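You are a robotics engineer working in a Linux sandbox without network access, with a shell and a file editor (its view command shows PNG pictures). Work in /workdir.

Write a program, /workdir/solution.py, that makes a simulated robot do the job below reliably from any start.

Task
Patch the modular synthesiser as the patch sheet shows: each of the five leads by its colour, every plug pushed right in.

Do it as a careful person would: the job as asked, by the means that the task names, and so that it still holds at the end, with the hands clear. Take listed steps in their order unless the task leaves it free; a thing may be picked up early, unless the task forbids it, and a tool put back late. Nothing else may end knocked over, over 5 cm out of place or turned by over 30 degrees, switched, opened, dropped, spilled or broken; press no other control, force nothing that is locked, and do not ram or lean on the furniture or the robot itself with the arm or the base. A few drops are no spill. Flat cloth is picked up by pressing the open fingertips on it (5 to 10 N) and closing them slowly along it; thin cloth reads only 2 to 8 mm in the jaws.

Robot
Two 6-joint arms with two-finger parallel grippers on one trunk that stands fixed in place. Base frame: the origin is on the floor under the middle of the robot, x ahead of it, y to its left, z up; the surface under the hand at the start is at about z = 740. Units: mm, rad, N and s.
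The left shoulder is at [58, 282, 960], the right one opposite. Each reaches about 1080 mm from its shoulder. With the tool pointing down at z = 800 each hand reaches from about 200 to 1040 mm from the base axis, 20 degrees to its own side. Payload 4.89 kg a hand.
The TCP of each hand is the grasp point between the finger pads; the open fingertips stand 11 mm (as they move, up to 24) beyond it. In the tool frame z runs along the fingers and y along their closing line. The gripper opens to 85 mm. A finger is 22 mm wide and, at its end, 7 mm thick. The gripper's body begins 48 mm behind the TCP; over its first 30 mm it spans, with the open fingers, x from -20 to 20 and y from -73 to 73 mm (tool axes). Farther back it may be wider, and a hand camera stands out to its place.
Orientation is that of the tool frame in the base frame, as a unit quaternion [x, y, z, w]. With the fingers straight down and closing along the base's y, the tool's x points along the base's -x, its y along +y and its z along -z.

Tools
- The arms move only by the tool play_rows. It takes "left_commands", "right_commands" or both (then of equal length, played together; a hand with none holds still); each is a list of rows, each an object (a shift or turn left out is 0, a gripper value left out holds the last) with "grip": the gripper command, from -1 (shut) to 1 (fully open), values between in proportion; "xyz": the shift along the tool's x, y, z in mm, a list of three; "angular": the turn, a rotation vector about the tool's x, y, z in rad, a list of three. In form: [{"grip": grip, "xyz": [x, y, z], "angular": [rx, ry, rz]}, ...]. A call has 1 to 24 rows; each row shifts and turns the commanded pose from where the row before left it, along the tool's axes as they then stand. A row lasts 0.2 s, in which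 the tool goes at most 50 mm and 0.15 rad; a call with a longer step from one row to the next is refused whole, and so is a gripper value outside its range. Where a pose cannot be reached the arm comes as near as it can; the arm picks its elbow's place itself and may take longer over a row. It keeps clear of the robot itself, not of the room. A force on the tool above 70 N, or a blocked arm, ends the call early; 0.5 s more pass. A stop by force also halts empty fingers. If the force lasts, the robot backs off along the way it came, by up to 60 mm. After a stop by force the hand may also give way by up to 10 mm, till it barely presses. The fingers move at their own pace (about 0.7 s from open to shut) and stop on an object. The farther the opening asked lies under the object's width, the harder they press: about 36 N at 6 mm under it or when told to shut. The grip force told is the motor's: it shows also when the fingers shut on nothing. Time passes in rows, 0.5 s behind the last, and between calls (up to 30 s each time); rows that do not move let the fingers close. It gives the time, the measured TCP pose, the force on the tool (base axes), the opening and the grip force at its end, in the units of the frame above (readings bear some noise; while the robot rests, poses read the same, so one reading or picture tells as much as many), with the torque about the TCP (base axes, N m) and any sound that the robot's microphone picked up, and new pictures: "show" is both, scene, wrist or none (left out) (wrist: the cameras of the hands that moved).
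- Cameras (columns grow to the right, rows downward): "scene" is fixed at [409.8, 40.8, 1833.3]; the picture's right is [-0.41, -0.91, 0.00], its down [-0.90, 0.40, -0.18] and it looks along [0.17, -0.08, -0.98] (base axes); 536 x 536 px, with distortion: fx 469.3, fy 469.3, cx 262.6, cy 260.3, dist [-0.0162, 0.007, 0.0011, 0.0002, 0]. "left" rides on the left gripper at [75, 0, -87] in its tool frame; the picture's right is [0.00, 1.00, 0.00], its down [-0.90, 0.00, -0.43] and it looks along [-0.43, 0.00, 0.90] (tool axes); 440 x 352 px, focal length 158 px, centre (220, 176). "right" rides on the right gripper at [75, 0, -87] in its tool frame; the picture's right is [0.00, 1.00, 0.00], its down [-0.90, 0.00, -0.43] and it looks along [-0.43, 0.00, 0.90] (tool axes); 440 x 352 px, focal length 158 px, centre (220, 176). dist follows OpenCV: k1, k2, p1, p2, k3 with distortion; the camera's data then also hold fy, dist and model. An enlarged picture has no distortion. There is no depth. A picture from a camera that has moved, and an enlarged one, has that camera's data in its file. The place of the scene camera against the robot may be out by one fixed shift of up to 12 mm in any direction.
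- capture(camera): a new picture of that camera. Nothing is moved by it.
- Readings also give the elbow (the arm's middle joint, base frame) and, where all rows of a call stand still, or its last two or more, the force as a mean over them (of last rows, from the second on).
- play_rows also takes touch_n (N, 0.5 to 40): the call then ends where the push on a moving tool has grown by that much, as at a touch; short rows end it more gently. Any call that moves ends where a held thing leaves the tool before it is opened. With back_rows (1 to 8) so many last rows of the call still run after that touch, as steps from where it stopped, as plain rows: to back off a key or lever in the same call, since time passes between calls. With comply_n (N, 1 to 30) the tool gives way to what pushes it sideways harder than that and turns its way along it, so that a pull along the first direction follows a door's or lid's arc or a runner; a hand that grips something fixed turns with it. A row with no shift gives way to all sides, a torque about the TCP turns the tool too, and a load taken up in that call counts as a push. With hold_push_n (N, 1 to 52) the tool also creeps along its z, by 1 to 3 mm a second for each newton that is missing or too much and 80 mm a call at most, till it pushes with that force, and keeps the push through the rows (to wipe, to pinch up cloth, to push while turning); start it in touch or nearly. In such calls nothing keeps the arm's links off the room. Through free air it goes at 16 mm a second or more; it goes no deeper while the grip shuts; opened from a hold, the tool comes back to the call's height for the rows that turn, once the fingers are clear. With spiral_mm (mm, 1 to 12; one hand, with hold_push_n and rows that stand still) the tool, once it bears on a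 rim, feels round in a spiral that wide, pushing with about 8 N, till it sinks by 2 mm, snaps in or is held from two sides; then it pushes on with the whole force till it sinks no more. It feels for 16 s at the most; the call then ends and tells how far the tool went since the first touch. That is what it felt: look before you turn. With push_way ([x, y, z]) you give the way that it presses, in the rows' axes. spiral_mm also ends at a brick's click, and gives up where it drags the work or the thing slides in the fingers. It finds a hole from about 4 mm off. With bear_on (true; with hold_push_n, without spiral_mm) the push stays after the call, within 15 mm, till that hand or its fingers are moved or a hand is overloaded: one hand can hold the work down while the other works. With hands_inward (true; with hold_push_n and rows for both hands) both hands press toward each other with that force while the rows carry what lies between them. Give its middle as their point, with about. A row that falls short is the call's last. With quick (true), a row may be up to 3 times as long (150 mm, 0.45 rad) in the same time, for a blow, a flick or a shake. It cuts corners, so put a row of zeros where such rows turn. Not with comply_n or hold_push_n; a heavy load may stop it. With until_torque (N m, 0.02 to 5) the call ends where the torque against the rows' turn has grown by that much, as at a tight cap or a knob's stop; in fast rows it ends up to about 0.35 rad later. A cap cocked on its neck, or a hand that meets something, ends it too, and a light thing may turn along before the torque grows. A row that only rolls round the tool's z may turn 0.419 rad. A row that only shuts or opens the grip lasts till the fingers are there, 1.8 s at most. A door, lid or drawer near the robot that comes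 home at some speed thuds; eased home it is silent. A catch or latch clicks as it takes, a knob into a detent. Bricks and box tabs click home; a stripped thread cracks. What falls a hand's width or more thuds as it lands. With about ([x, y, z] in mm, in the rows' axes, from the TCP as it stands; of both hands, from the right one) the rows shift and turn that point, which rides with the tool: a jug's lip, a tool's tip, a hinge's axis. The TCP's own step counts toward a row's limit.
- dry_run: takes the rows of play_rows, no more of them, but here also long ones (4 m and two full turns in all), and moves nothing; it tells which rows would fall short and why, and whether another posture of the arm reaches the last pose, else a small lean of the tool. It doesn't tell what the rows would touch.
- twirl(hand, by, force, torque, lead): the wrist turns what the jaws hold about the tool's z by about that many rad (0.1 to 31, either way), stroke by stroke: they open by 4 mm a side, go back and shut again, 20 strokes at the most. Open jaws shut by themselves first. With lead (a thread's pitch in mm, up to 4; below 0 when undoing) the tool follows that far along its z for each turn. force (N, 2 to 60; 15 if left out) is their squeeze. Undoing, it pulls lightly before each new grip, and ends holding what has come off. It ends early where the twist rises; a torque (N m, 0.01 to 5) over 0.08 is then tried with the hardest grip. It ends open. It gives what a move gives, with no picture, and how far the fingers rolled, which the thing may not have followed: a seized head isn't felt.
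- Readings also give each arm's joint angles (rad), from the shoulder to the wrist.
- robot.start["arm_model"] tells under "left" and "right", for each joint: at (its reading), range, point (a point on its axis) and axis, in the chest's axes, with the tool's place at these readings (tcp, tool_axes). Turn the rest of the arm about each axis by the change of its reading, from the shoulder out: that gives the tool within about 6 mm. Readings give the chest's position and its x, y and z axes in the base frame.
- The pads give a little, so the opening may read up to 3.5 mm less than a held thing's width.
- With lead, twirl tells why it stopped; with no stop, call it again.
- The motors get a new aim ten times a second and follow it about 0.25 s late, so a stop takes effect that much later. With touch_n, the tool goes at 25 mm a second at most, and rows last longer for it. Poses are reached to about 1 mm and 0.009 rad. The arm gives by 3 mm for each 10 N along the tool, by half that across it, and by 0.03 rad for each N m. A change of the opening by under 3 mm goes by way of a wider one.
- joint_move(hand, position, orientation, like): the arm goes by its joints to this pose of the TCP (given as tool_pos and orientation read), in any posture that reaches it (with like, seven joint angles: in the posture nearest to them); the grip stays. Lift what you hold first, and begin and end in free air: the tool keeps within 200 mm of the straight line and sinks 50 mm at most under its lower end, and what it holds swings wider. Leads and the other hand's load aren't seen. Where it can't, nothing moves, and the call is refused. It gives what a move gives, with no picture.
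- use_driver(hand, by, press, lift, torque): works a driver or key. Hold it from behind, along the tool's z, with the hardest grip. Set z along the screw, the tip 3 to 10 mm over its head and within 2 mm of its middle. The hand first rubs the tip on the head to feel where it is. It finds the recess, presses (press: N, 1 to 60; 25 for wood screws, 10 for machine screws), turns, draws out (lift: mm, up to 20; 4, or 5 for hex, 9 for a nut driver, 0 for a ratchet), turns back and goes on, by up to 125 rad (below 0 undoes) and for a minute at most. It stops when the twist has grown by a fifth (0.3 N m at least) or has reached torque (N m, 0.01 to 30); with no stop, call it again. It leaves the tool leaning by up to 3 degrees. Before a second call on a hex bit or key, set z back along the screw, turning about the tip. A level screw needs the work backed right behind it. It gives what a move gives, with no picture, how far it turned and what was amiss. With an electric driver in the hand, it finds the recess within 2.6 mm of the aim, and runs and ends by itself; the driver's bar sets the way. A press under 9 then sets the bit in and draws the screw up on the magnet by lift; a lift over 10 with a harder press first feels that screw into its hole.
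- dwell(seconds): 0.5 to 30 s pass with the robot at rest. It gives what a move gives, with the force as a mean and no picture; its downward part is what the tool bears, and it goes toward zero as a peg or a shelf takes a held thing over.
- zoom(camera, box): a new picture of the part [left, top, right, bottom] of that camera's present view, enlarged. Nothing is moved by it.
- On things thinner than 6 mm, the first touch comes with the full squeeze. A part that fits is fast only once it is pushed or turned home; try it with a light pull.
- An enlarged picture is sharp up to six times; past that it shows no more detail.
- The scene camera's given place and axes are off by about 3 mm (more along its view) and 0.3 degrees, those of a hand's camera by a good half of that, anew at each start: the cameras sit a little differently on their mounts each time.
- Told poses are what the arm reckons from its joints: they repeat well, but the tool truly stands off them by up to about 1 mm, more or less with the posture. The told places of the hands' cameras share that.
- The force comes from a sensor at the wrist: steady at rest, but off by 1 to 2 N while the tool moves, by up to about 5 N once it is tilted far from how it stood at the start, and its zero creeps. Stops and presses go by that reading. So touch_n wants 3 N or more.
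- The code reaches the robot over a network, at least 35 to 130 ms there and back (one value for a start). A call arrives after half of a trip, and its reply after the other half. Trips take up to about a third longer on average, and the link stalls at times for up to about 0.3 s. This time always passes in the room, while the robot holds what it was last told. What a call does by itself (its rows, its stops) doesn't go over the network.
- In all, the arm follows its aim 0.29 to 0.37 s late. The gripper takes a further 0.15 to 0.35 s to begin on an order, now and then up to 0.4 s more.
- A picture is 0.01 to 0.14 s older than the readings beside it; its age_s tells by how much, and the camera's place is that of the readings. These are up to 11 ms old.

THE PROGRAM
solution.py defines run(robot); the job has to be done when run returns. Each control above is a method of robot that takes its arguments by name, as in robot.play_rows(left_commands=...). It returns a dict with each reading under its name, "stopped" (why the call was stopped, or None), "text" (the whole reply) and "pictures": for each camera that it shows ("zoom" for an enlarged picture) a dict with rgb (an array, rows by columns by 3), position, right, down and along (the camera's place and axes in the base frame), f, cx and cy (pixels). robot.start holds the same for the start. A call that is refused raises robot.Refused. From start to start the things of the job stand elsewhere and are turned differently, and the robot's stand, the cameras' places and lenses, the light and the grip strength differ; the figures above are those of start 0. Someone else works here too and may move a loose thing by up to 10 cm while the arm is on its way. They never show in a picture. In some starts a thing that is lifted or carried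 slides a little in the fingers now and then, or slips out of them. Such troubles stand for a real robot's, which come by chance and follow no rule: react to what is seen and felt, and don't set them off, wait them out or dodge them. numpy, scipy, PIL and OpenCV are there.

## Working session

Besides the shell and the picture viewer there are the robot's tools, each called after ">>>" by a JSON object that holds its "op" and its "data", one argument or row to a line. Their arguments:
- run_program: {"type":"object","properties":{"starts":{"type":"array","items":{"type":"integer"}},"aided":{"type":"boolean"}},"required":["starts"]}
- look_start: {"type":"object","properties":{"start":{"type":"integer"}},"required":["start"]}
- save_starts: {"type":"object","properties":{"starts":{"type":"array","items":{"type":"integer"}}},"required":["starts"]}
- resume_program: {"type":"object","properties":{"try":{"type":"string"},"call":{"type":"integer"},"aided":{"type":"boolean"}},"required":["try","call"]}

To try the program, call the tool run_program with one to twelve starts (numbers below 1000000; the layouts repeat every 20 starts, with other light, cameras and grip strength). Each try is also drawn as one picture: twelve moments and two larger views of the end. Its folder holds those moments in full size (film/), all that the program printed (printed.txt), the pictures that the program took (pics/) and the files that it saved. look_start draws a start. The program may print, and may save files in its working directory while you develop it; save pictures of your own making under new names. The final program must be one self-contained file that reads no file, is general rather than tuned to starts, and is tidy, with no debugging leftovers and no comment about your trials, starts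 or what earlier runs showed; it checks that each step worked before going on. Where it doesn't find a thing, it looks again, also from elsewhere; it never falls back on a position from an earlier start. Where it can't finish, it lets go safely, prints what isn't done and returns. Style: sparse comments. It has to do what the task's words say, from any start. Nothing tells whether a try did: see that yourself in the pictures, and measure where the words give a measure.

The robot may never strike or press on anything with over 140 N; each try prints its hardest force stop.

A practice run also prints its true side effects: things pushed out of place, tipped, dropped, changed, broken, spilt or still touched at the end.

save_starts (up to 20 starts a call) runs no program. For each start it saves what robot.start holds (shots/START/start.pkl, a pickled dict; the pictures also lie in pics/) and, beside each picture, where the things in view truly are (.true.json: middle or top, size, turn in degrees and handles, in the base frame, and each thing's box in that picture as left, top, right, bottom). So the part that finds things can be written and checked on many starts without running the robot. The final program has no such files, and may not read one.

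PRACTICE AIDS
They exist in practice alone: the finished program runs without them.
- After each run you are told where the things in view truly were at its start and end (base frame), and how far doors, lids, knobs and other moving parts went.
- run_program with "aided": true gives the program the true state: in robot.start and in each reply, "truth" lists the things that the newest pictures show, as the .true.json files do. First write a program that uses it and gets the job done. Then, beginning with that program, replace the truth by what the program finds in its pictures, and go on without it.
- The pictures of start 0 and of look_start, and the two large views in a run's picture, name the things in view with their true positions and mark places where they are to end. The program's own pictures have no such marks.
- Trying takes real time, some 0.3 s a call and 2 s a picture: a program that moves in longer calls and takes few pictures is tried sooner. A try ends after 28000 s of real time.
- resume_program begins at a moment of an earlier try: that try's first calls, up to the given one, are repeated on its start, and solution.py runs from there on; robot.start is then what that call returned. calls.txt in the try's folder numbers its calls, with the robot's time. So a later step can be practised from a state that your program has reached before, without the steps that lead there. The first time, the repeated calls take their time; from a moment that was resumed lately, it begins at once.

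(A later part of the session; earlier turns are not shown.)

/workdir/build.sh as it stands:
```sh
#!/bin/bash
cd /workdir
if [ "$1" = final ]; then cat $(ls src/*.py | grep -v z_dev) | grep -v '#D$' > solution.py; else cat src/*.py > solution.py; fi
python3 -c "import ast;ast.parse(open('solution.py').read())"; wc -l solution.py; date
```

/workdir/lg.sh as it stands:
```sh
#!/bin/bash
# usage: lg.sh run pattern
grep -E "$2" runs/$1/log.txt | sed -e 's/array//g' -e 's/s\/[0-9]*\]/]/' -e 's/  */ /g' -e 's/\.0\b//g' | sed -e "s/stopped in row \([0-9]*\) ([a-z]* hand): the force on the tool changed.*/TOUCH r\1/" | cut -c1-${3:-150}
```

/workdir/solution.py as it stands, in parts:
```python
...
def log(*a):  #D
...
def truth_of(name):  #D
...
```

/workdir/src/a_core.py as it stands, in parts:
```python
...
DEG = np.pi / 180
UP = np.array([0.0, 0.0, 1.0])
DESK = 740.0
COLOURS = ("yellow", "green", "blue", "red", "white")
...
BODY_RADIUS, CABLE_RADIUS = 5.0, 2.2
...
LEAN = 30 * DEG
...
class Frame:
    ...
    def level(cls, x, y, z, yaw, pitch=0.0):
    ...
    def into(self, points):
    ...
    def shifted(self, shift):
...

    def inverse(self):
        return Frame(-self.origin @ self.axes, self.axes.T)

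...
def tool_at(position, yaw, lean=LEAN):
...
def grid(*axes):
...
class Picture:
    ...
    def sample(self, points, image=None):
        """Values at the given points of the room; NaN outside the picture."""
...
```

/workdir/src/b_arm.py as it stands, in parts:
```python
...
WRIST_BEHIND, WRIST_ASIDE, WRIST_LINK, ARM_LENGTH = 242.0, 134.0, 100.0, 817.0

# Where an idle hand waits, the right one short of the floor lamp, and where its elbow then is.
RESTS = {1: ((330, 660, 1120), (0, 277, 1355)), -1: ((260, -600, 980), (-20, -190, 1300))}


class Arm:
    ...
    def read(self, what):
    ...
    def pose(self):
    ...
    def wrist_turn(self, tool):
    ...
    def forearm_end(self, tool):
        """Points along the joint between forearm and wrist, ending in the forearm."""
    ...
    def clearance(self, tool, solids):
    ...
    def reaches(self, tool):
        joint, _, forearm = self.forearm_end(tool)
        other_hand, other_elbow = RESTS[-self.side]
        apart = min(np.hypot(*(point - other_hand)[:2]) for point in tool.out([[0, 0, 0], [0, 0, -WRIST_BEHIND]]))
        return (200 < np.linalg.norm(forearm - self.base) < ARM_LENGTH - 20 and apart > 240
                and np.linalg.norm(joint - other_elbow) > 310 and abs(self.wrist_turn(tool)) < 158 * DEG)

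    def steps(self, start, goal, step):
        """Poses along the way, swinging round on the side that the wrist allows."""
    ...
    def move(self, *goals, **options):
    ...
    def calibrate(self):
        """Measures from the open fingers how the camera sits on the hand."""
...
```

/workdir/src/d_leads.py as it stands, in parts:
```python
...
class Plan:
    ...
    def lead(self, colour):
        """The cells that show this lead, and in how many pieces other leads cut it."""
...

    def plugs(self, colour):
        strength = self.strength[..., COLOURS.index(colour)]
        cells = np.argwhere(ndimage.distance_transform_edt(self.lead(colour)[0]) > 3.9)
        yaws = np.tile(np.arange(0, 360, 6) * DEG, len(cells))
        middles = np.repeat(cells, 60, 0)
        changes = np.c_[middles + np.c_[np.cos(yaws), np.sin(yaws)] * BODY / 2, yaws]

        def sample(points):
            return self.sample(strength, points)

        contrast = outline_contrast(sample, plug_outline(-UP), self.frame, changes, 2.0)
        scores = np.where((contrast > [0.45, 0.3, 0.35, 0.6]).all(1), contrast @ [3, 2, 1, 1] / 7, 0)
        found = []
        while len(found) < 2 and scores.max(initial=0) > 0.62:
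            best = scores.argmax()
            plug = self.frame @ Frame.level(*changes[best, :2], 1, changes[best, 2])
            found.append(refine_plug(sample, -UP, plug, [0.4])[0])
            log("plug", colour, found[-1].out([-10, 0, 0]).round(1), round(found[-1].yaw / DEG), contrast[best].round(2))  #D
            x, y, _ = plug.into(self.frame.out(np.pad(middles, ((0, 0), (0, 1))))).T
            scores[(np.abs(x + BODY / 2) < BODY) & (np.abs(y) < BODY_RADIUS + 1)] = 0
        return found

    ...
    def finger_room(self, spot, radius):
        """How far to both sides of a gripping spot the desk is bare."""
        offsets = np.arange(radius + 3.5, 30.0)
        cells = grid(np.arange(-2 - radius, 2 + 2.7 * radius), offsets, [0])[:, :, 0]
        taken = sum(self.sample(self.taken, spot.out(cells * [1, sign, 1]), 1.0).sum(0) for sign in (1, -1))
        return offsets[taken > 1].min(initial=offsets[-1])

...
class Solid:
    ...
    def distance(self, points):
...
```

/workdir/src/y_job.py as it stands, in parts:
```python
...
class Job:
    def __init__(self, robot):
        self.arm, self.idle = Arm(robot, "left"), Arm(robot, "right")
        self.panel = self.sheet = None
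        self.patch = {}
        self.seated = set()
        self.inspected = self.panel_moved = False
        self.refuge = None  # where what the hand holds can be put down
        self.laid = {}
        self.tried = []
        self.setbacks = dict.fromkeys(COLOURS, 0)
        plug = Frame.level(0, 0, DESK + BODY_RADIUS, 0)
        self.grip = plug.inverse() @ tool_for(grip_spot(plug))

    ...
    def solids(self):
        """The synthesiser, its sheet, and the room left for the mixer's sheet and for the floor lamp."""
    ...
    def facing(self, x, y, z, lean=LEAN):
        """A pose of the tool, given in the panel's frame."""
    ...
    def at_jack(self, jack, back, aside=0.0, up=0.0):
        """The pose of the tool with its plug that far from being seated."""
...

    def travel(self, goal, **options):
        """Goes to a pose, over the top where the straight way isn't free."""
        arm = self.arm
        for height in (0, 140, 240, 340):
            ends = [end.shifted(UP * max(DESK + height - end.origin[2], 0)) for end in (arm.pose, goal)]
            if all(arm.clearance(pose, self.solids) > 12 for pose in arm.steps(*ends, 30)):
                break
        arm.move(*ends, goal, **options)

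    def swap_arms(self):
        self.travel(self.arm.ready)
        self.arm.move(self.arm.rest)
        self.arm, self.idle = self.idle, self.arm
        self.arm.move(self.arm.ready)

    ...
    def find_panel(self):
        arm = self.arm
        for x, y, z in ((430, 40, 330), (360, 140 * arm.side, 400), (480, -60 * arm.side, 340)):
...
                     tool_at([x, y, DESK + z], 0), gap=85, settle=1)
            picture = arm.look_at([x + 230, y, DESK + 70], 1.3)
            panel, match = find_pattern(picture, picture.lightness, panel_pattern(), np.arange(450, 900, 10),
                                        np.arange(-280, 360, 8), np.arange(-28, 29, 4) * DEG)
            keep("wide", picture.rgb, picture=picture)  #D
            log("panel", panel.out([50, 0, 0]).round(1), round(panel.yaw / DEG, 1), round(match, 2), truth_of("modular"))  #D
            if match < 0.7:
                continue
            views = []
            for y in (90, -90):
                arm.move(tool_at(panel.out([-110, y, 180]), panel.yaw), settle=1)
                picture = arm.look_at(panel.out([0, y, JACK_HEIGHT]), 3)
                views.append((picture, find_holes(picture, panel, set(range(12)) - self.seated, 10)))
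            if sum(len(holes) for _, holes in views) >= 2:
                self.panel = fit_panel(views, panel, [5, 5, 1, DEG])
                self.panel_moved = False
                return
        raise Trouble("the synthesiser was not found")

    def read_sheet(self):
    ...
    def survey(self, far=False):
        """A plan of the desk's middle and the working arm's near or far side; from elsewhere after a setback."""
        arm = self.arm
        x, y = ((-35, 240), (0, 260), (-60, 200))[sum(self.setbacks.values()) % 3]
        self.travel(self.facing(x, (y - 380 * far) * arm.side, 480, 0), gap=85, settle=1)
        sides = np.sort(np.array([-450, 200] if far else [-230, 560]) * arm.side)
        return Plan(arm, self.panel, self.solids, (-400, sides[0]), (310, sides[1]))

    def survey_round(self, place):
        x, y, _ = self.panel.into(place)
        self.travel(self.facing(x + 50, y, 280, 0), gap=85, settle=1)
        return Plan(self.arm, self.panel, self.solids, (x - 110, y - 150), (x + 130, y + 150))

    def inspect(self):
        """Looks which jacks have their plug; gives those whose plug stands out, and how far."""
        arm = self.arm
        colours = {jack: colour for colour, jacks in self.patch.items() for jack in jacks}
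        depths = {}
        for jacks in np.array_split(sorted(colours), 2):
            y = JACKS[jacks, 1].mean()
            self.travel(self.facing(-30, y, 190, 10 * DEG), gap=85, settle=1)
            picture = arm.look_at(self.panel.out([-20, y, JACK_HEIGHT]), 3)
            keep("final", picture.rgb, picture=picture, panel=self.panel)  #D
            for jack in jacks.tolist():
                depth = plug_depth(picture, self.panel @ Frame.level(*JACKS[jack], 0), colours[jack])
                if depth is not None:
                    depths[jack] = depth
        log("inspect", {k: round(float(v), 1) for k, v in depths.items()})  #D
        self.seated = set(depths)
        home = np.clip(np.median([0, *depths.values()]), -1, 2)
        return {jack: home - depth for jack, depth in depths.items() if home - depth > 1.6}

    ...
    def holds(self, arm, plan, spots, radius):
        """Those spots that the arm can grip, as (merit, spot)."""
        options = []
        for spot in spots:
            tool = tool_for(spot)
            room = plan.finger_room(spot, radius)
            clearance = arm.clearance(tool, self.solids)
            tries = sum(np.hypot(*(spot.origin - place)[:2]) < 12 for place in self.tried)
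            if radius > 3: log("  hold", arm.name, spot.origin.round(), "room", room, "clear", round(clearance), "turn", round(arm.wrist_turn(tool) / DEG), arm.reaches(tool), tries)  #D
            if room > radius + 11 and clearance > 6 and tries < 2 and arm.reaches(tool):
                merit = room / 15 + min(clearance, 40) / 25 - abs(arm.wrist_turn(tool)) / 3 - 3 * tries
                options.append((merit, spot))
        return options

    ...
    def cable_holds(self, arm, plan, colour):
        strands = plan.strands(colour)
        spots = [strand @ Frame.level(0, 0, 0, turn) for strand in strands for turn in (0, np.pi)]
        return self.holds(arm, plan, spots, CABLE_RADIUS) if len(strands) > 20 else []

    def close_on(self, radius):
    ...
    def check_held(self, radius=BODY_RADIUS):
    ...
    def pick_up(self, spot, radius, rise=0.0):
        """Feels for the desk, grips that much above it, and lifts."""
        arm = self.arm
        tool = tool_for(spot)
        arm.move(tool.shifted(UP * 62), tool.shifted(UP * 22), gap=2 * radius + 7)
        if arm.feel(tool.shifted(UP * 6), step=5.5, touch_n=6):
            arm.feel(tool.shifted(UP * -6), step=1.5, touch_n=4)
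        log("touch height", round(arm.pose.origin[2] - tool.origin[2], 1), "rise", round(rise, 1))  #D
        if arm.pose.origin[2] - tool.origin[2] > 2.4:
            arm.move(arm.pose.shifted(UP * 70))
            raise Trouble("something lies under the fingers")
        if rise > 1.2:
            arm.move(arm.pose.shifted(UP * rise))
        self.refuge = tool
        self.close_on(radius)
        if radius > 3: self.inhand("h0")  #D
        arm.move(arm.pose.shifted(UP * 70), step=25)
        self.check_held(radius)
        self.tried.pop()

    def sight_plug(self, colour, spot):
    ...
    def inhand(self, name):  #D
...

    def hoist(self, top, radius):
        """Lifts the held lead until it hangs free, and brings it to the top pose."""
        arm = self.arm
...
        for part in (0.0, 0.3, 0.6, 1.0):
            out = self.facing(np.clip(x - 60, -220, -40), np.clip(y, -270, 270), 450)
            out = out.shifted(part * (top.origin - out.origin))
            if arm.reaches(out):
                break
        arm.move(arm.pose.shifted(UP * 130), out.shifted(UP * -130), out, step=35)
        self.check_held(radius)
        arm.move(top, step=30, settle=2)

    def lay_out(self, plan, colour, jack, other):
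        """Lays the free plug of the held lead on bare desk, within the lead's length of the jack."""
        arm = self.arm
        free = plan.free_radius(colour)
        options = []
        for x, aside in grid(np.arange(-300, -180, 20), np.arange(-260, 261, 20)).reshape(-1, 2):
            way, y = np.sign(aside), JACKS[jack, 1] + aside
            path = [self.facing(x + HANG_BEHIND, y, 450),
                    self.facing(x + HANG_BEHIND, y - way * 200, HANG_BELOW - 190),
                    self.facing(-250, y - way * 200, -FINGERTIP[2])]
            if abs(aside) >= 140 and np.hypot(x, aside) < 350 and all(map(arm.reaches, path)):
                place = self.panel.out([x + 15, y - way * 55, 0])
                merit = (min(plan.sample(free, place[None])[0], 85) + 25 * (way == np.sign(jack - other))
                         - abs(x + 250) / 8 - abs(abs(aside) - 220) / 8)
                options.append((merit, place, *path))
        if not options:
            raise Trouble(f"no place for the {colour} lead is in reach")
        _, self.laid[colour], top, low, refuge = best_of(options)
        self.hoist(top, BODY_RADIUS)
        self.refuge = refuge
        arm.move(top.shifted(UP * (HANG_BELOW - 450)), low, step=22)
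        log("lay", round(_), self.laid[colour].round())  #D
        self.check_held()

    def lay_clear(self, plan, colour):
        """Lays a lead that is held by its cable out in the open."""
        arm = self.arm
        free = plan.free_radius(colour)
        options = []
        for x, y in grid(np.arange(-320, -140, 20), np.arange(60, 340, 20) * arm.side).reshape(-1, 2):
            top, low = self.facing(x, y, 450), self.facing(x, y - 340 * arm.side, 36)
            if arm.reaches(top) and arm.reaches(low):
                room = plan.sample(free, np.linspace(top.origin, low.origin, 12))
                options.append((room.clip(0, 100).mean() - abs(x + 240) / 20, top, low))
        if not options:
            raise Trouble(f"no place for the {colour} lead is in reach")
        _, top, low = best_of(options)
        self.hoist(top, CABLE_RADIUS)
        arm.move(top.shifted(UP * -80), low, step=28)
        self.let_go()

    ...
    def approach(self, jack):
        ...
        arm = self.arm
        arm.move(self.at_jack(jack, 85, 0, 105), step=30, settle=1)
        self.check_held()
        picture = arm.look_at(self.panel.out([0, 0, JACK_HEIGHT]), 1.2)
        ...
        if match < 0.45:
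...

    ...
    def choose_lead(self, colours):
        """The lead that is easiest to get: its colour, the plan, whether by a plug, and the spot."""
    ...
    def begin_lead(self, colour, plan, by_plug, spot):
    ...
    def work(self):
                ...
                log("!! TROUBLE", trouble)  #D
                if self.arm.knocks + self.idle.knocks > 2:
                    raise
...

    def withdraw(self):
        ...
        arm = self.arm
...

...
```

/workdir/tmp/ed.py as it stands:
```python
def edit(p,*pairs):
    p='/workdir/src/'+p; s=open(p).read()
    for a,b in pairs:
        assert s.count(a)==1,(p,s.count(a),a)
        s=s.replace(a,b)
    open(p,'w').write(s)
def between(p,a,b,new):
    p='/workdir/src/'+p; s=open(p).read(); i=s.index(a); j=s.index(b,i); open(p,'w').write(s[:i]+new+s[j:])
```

View /workdir/tmp/m.png

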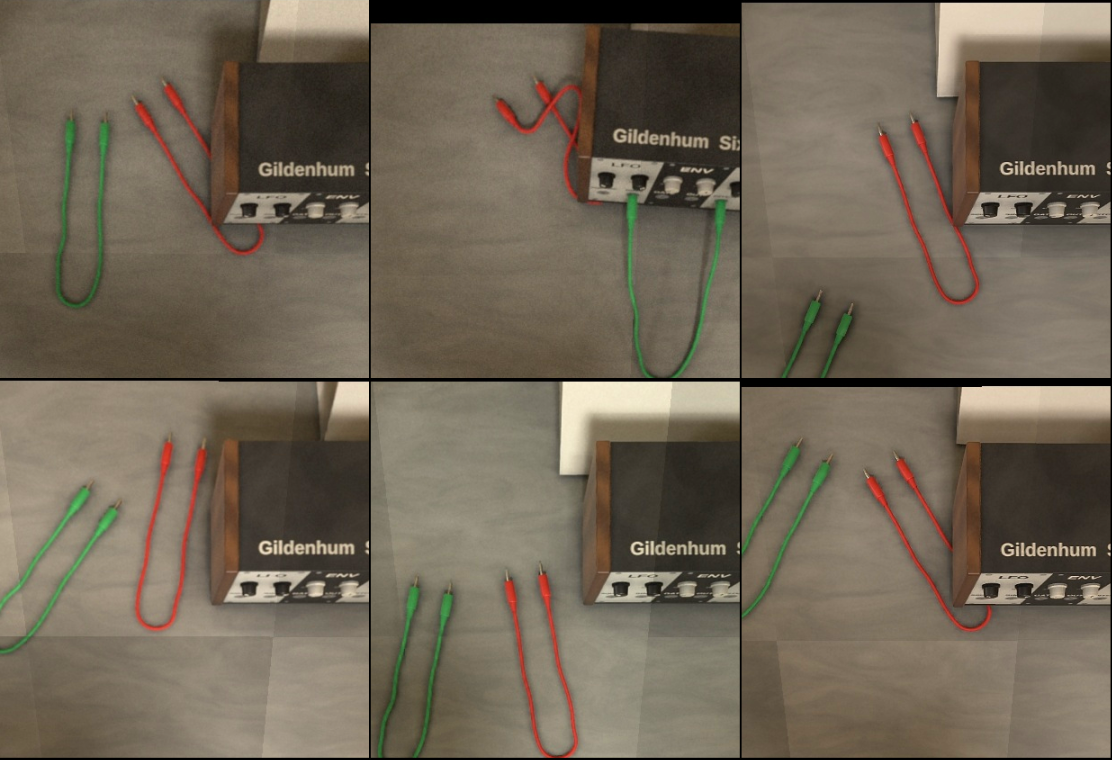

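```bash
cd /workdir && python3 - <<'E'
exec(open('tmp/ed.py').read())
edit('b_arm.py',
('''        other_hand, other_elbow = RESTS[-self.side]
        apart = min(np.hypot(*(point - other_hand)[:2]) for point in tool.out([[0, 0, 0], [0, 0, -WRIST_BEHIND]]))
        return (200 < np.linalg.norm(forearm - self.base) < ARM_LENGTH - 20 and apart > 240
                and np.linalg.norm(joint - other_elbow) > 310 and abs(self.wrist_turn(tool)) < 158 * DEG)
''','''        hand, elbow, shoulder = RESTS[-self.side]
        wrist = tool.out([0, 0, -WRIST_BEHIND])
        apart = np.linalg.norm([(tool.origin - hand) * LEVEL, (wrist - hand) * LEVEL, joint - elbow, wrist - shoulder], axis=1)
        return (200 < np.linalg.norm(forearm - self.base) < ARM_LENGTH - 20 and (apart > [240, 240, 310, 220]).all()
                and abs(self.wrist_turn(tool)) < 158 * DEG)

    def drawn_in(self, tool):
        """The pose, brought as much nearer as the arm's length demands."""
        for _ in range(4):
            span = self.forearm_end(tool)[2] - self.base
            excess = max(np.linalg.norm(span) - (ARM_LENGTH - 20), 0)
            tool = tool.shifted(-excess * span * LEVEL / np.hypot(*span[:2]))
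        return tool
'''),
('''and where its elbow then is.
RESTS = {1: ((330, 660, 1120), (0, 277, 1355)), -1: ((260, -600, 980), (-20, -190, 1300))}
''','''and its elbow and shoulder then.
RESTS = {1: ((330, 660, 1120), (0, 277, 1355), (183, 358, 960)),
         -1: ((260, -600, 980), (-20, -190, 1300), (188, -369, 960))}
'''))
edit('a_core.py',("UP = np.array([0.0, 0.0, 1.0])\n","UP, LEVEL = np.array([0.0, 0.0, 1.0]), np.array([1.0, 1.0, 0.0])\n"),
('''    def inverse(self):''','''    def raised_to(self, height):
        return self.shifted(UP * max(DESK + height - self.origin[2], 0))

    def inverse(self):'''))
edit('d_leads.py',
('''    def plugs(self, colour):''','''    def caught(self, colour, solid):
        """The cells of a lead that lie a short way along it from where it meets the solid."""
        cells, _ = self.lead(colour)
        meeting = np.zeros_like(cells)
        meeting[cells] = solid.distance(self.frame.out(np.pad(np.argwhere(cells), ((0, 0), (0, 1))))) < 14
        return ndimage.binary_dilation(meeting, np.ones((3, 3)), iterations=130, mask=cells).astype(np.float32)

    def plugs(self, colour):'''),
('''        cells = grid(np.arange(-2 - radius, 2 + 2.7 * radius), offsets, [0])[:, :, 0]
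''','''        length = min(1.6 * radius / np.tan(LEAN + spot.pitch), 22)
        cells = grid(np.arange(-2 - radius, 2 + length), offsets, [0])[:, :, 0]
'''))
p='y_job.py'
between(p,'    def travel(','    def swap_arms','''    def travel(self, goal, **options):
        """Goes to a pose, over the top where the straight way isn't free."""
        arm = self.arm
        for height in (0, 140, 240, 340):
            ends = [arm.drawn_in(end.raised_to(height)) for end in (arm.pose, goal)]
            if all(arm.clearance(pose, self.solids) > 12 for pose in arm.steps(*ends, 30)):
                break
        arm.move(*ends, goal, **options)

''')
edit(p,
("arm.move(arm.pose.shifted(UP * max(DESK + 300 - arm.pose.origin[2], 0)),\n                     tool_at([x, y, DESK + z], 0), gap=85, settle=1)","arm.move(arm.pose.raised_to(300), tool_at([x, y, DESK + z], 0), gap=85, settle=1)"),
("arm.move(arm.pose.shifted(UP * max(DESK + 300 - arm.pose.origin[2], 0)), arm.ready, arm.rest)","arm.move(arm.drawn_in(arm.pose.raised_to(300)), arm.ready, arm.rest)"),
("self.travel(self.facing(x, (y - 380 * far) * arm.side, 480, 0), gap=85, settle=1)","self.travel(arm.drawn_in(self.facing(x, (y - 380 * far) * arm.side, 480, 0)), gap=85, settle=1)"),
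("self.travel(self.facing(x + 50, y, 280, 0), gap=85, settle=1)","self.travel(self.arm.drawn_in(self.facing(x + 50, y, 280, 0)), gap=85, settle=1)"),
("self.travel(self.facing(-30, y, 190, 10 * DEG), gap=85, settle=1)","self.travel(arm.drawn_in(self.facing(-30, y, 190, 10 * DEG)), gap=85, settle=1)"),
('''        spots = [strand @ Frame.level(0, 0, 0, turn) for strand in strands for turn in (0, np.pi)]
        return self.holds(arm, plan, spots, CABLE_RADIUS) if len(strands) > 20 else []
''','''        spots = [strand @ Frame.level(0, 0, 0, turn, pitch)
                 for strand in strands for turn in (0, np.pi) for pitch in (0, -22 * DEG) if len(strands) > 10]
        caught = plan.caught(colour, self.solids[0])
        return [(merit + spot.pitch - 2 * plan.sample(caught, spot.origin[None])[0], spot)
                for merit, spot in self.holds(arm, plan, spots, CABLE_RADIUS)]
'''),
("tries < 2 and arm.reaches(tool):","tries < 2 and arm.reaches(tool.shifted(UP * 50)):"),
('''        if radius > 3: self.inhand("h0")  #D
        arm.move(arm.pose.shifted(UP * 70), step=25)
        self.check_held(radius)
        self.tried.pop()
''','''        if radius > 3: self.inhand("h0")  #D
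        self.tried.pop()
'''),
('"""Feels for the desk, grips that much above it, and lifts."""','"""Feels for the desk and grips that much above it."""'),
("        arm.move(self.at_jack(jack, 85, 0, 105), step=30, settle=1)\n","        arm.move(arm.pose.raised_to(100), self.at_jack(jack, 85, 0, 105), step=28, settle=1)\n"),
("self.hoist(top, BODY_RADIUS)","self.hoist(plan, colour, top, BODY_RADIUS)"),
("self.hoist(top, CABLE_RADIUS)","self.hoist(plan, colour, top, CABLE_RADIUS)"),
("sum(self.setbacks.values()) % 3","self.troubles % 3"),
("        self.setbacks = dict.fromkeys(COLOURS, 0)\n","        self.setbacks = dict.fromkeys(COLOURS, 0)\n        self.troubles = 0\n"),
("                if self.arm.knocks + self.idle.knocks > 2:","                self.troubles += 1\n                if self.arm.knocks + self.idle.knocks > 2 or self.troubles > 20:"),
)
between(p,'    def hoist(','    def lay_out','''    def hoist(self, plan, colour, top, radius):
        """Lifts the held lead until it hangs free, and brings it to the top pose."""
        arm = self.arm
        x, y, _ = self.panel.into(arm.pose.origin)
        # A lead that runs under the case goes straight up at its corner, so as not to drag it.
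        caught = plan.caught(colour, self.solids[0]).any() and abs(y) > 150 and x > -150
        out = self.facing(0, np.sign(y) * 230, 470) if caught else self.facing(min(x - 60, -40), np.clip(y, -270, 270), 450)
        out = next(filter(arm.reaches, [out, *arm.steps(out, top, 30)]))
        way = (out.origin - arm.pose.origin) * LEVEL
        path = []
        for height in (45, 95, 145, 195):
            poses = [arm.drawn_in(arm.pose.shifted(part * way + UP * height)) for part in np.linspace(caught, 0, 11)]
            path.append(max(poses, key=lambda pose: min(arm.clearance(pose, self.solids), 10)))
        log("hoist", caught, [self.panel.into(p.origin).round() for p in [arm.pose, *path, out]])  #D
        if caught:  #D
            for p in [*path, *arm.steps(path[-1], out.shifted(UP * -130), 30), *arm.steps(out.shifted(UP * -130), out, 30)]: arm.move(p, step=12)  #D
        arm.move(*path, out.shifted(UP * -130), out, step=12 if caught else 30) if not caught else 0
        self.check_held(radius)
        arm.move(top, step=30, settle=2)

''')
E
./build.sh; cat > tmp/exp_tail.py <<'E'

def _run(robot):
    job = Job(robot); arm = job.arm
    import glob
    job.idle.calibrate = lambda: 0
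    arm.calibrate()
    job.seated = {1, 4}
    job.find_panel(); job.read_sheet()
    colour, *hold = job.choose_lead(["red"])
    job.begin_lead(colour, *hold)
    job.survey()
    print(truth_of("modular"), truth_of("red patch plug"))
E
cat src/*.py tmp/exp_tail.py > solution.py; grep -n "== begin red" runs/015_start29/log.txt runs/015_start31/log.txt runs/012_start5/log.txt | cut -c1-80
```

```text
1237 solution.py
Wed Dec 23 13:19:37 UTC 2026
runs/015_start29/log.txt:107:[92 94s/125] == begin red False -3.9 [834. 331. 744
runs/015_start31/log.txt:112:[90 89s/121] == begin red False 0.5 [602. 188. 744.
runs/015_start31/log.txt:135:[114 119s/165] == begin red True 7.6 [477. 166. 740
runs/015_start31/log.txt:184:[156 168s/226] == begin red True 4.4 [427.   7. 740
runs/012_start5/log.txt:107:[92 86s/130] == begin red False -4.0 [808. 338. 744.
runs/012_start5/log.txt:127:[117 121s/191] == begin red True 7.2 [471. 357. 740.
runs/012_start5/log.txt:138:[132 134s/206] == begin red True 6.7 [437.  54. 740.
runs/012_start5/log.txt:191:[182 192s/305] == begin red True 6.9 [445.  77. 740.
```

>>> {"op": "resume_program", "data": {
  "try": "015_start29",
  "call": 80,
  "aided": true
}}

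```text
start 29: the program ran to its end; ended at 172 s after 75 calls; force stops 0; side effects: synth tipped; picture: runs/016_start29/film.png
truly, at the start (base frame, mm): yellow patch lead middle [570.0, -215.0, 742.0]; yellow patch plug middle [657.0, -141.0, 745.0], turned 121.0 degrees; yellow patch plug middle [676.0, -173.0, 745.0], turned 121.0 degrees; green patch lead middle [726.0, 420.0, 742.0]; green patch plug middle [839.0, 429.0, 745.0], turned 85.0 degrees; green patch plug middle [836.0, 391.0, 745.0], turned 85.0 degrees; blue patch lead middle [646.0, -358.0, 742.0]; blue patch plug middle [756.0, -325.0, 745.0], turned 97.0 degrees; blue patch plug middle [760.0, -363.0, 745.0], turned 97.0 degrees; red patch lead middle [772.0, 273.0, 742.0]; red patch plug middle [857.0, 348.0, 745.0], turned 121.0 degrees; red patch plug middle [877.0, 315.0, 745.0], turned 122.0 degrees; white patch lead middle [698.0, -287.0, 742.0]; white patch plug middle [792.0, -222.0, 745.0], turned 115.0 degrees; white patch plug middle [808.0, -257.0, 745.0], turned 115.0 degrees; modular synthesiser middle [778.0, 79.0, 812.0], turned -91.0 degrees
truly, at the end (base frame, mm): yellow patch lead middle [570.0, -215.0, 742.0]; yellow patch plug middle [657.0, -141.0, 745.0], turned 121.0 degrees; yellow patch plug middle [676.0, -173.0, 745.0], turned 121.0 degrees; green patch lead middle [662.0, 122.0, 966.0]; green patch plug middle [665.0, 175.0, 860.0], turned 120.0 degrees; green patch plug middle [706.0, 94.0, 860.0], turned 116.0 degrees; blue patch lead middle [646.0, -358.0, 742.0]; blue patch plug middle [756.0, -325.0, 745.0], turned 97.0 degrees; blue patch plug middle [760.0, -363.0, 745.0], turned 97.0 degrees; red patch lead middle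 [510.0, 27.0, 746.0]; red patch plug middle [453.0, -134.0, 746.0], turned -75.0 degrees; red patch plug middle [440.0, 182.0, 745.0], turned 64.0 degrees; white patch lead middle [698.0, -287.0, 742.0]; white patch plug middle [792.0, -222.0, 745.0], turned 115.0 degrees; white patch plug middle [808.0, -257.0, 745.0], turned 115.0 degrees
[] [([453.0, -134.0, 746.0], -165.0, 81), ([440.0, 182.0, 745.0], -26.0, 90)]
```

>>> {"op": "resume_program", "data": {
  "try": "015_start31",
  "call": 78,
  "aided": true
}}

```text
start 31: the program ran to its end; ended at 148 s after 61 calls; force stops 0; side effects: none; picture: runs/017_start31/film.png
truly, at the start (base frame, mm): yellow patch lead middle [513.0, -95.0, 742.0]; yellow patch plug middle [625.0, -77.0, 745.0], turned 89.0 degrees; yellow patch plug middle [625.0, -115.0, 745.0], turned 89.0 degrees; green patch lead middle [471.0, 394.0, 742.0]; green patch plug middle [581.0, 369.0, 745.0], turned 67.0 degrees; green patch plug middle [567.0, 333.0, 745.0], turned 67.0 degrees; blue patch lead middle [709.0, -301.0, 742.0]; red patch lead middle [666.0, 230.0, 743.0]; red patch plug middle [764.0, 288.0, 745.0], turned 111.0 degrees; red patch plug middle [778.0, 253.0, 745.0], turned 111.0 degrees; white patch lead middle [723.0, -220.0, 742.0]; modular synthesiser middle [725.0, 19.0, 812.0], turned -90.0 degrees
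truly, at the end (base frame, mm): yellow patch lead middle [513.0, -95.0, 742.0]; yellow patch plug middle [625.0, -77.0, 745.0], turned 89.0 degrees; yellow patch plug middle [625.0, -115.0, 745.0], turned 89.0 degrees; green patch lead middle [570.0, 119.0, 762.0]; green patch plug middle [681.0, 162.0, 782.0], turned 88.0 degrees; green patch plug middle [676.0, 70.0, 782.0], turned 87.0 degrees; blue patch lead middle [709.0, -301.0, 742.0]; red patch lead middle [407.0, 71.0, 751.0]; red patch plug middle [388.0, 189.0, 745.0], turned -172.0 degrees; red patch plug middle [449.0, 143.0, 745.0], turned 124.0 degrees; white patch lead middle [723.0, -221.0, 742.0]
[] [([388.0, 189.0, 745.0], -262.0, 90), ([449.0, 143.0, 745.0], 34.0, 90)]
```

```bash
cd /workdir && cat > tmp/fz.sh <<'E'
for r in "$@"; do ./lg.sh $r "== begin|hoist" 220; ./lg.sh $r "." 200 | awk '/hoist/{f=1} f&&/ \. /{print}' | sed -e 's/.*\. [lr] [0-9]* \[ *[-0-9.]* [-0-9.]* \([0-9]*\)[.0-9 ]*\] [-0-9]* F/\1/' -e 's/gap [0-9.]*//' | head -42 | tr '\n' ' ' | sed 's/  */ /g'; echo; done
E
bash tmp/fz.sh 016_start29 017_start31
```

```text
[24 107] == begin red False -6.1 [829. 330. 744.] -150
[29 121] hoist True [([ 93., 254., 26.]), ([ 83., 251., 71.]), ([ 65., 247., 121.]), ([ 0., 230., 171.]), ([ 0., 230., 221.]), ([ 0., 230., 470.])]
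810 [-0.7 -0.3 0.5] 862 [0.5 0.3 0.6] 911 [ 1. -0.1 0.9] 958 [ 0.6 -2.8 -6.2] 968 [ 1.5 -2.5 -7.2] 974 [ 0.7 -2.8 -7.7] 981 [ 0.9 -2.5 -8.5] 989 [ 1.1 -1.8 -7.5] 993 [ 1.7 -2.5 -11.9] 1001 [ 1.1 -2.7 -12.5] 1006 [ 1. -2.6 -13.4] 1018 [ 1. -3.3 -14. ] 1023 [ 0.7 -1.3 -10.6] 1025 [ 1. -2.3 -14.9] 1034 [ 0.4 -2.5 -14.5] 1042 [ 0.5 -2.5 -13.4] 1047 [ 0.2 -2.4 -14.8] 1052 [ 0.5 -2.7 -16.4] 1061 [ -0.3 -3.1 -17. ] 1069 [ -0.5 -2.8 -13.4] 1076 [ -0.8 -2.2 -13.7] 1079 [ -0.3 -2.9 -16.3] 1107 [-0.8 -0.5 -6.4] 1130 [ -1.2 -1.8 -13.3] 1164 [-0.8 -0.6 -5.3] 1184 [-1.1 -0.9 -6.7] 1208 [ -1.1 -1.6 -14.2] 1189 [ 2.3 0. -12.6] 776 [-1.3 0. -0.8] 776 [-1.5 -0.1 -1. ] 836 [-1.7 -0.1 -1.1] 1220 [-0.4 -0.2 0.1] 
[24 102] == begin red False -1.5 [605. 187. 744.] -8
[29 113] hoist True [([-72., 168., 25.]), ([-43., 193., 70.]), ([-43., 193., 120.]), ([ -0., 230., 170.]), ([ -0., 230., 220.]), ([ -0., 230., 470.])]
811 [-1. -1.2 -0.3] 857 [ 2.7 -1. -11.8] 916 [-1. -0.5 -0.4] 961 [-0.2 -1. -1.1] 992 [-0.7 -0.7 -0.9] 1021 [-0.5 -0.7 -1. ] 1051 [-0.7 -0.6 -1.2] 1080 [-0.5 -1. -0.7] 1107 [-0.9 -0.8 -1.1] 1133 [-0.5 -0.5 -0.7] 1158 [-0.5 -0.8 -0.8] 1185 [-0.6 -1.3 -1.1] 1211 [-0.6 -0.4 -0.8] 1190 [-0.3 -0.7 -0.1] 777 [-1.1 -0.1 0.1] 777 [-0.7 -0.2 -0.1] 837 [-0.5 -0.7 -0.6] 1222 [-0.2 0. 0.2] 
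```

```bash
cd /workdir && ls && wc -l src/*.py && cat build.sh && ls runs | tail -30
```

```text
base.py
build.sh
dev.py
lg.sh
mont.py
old
pics
runs
shots
sm.sh
solution.py
src
start0
tmp
  127 src/a_core.py
  158 src/b_arm.py
  140 src/c_panel.py
  228 src/d_leads.py
  547 src/y_job.py
   37 src/z_dev.py
 1237 total
#!/bin/bash
cd /workdir
if [ "$1" = final ]; then cat $(ls src/*.py | grep -v z_dev) | grep -v '#D$' > solution.py; else cat src/*.py > solution.py; fi
python3 -c "import ast;ast.parse(open('solution.py').read())"; wc -l solution.py; date
008_start13
008_start3
009_start0
009_start14
009_start16
009_start3
009_start6
009_start8
010_start0
011_start1
011_start13
011_start3
011_start4
011_start5
011_start6
012_start10
012_start3
012_start5
013_start5
014_start5
015_start22
015_start27
015_start29
015_start31
015_start32
015_start35
015_start37
015_start38
016_start29
017_start31
```

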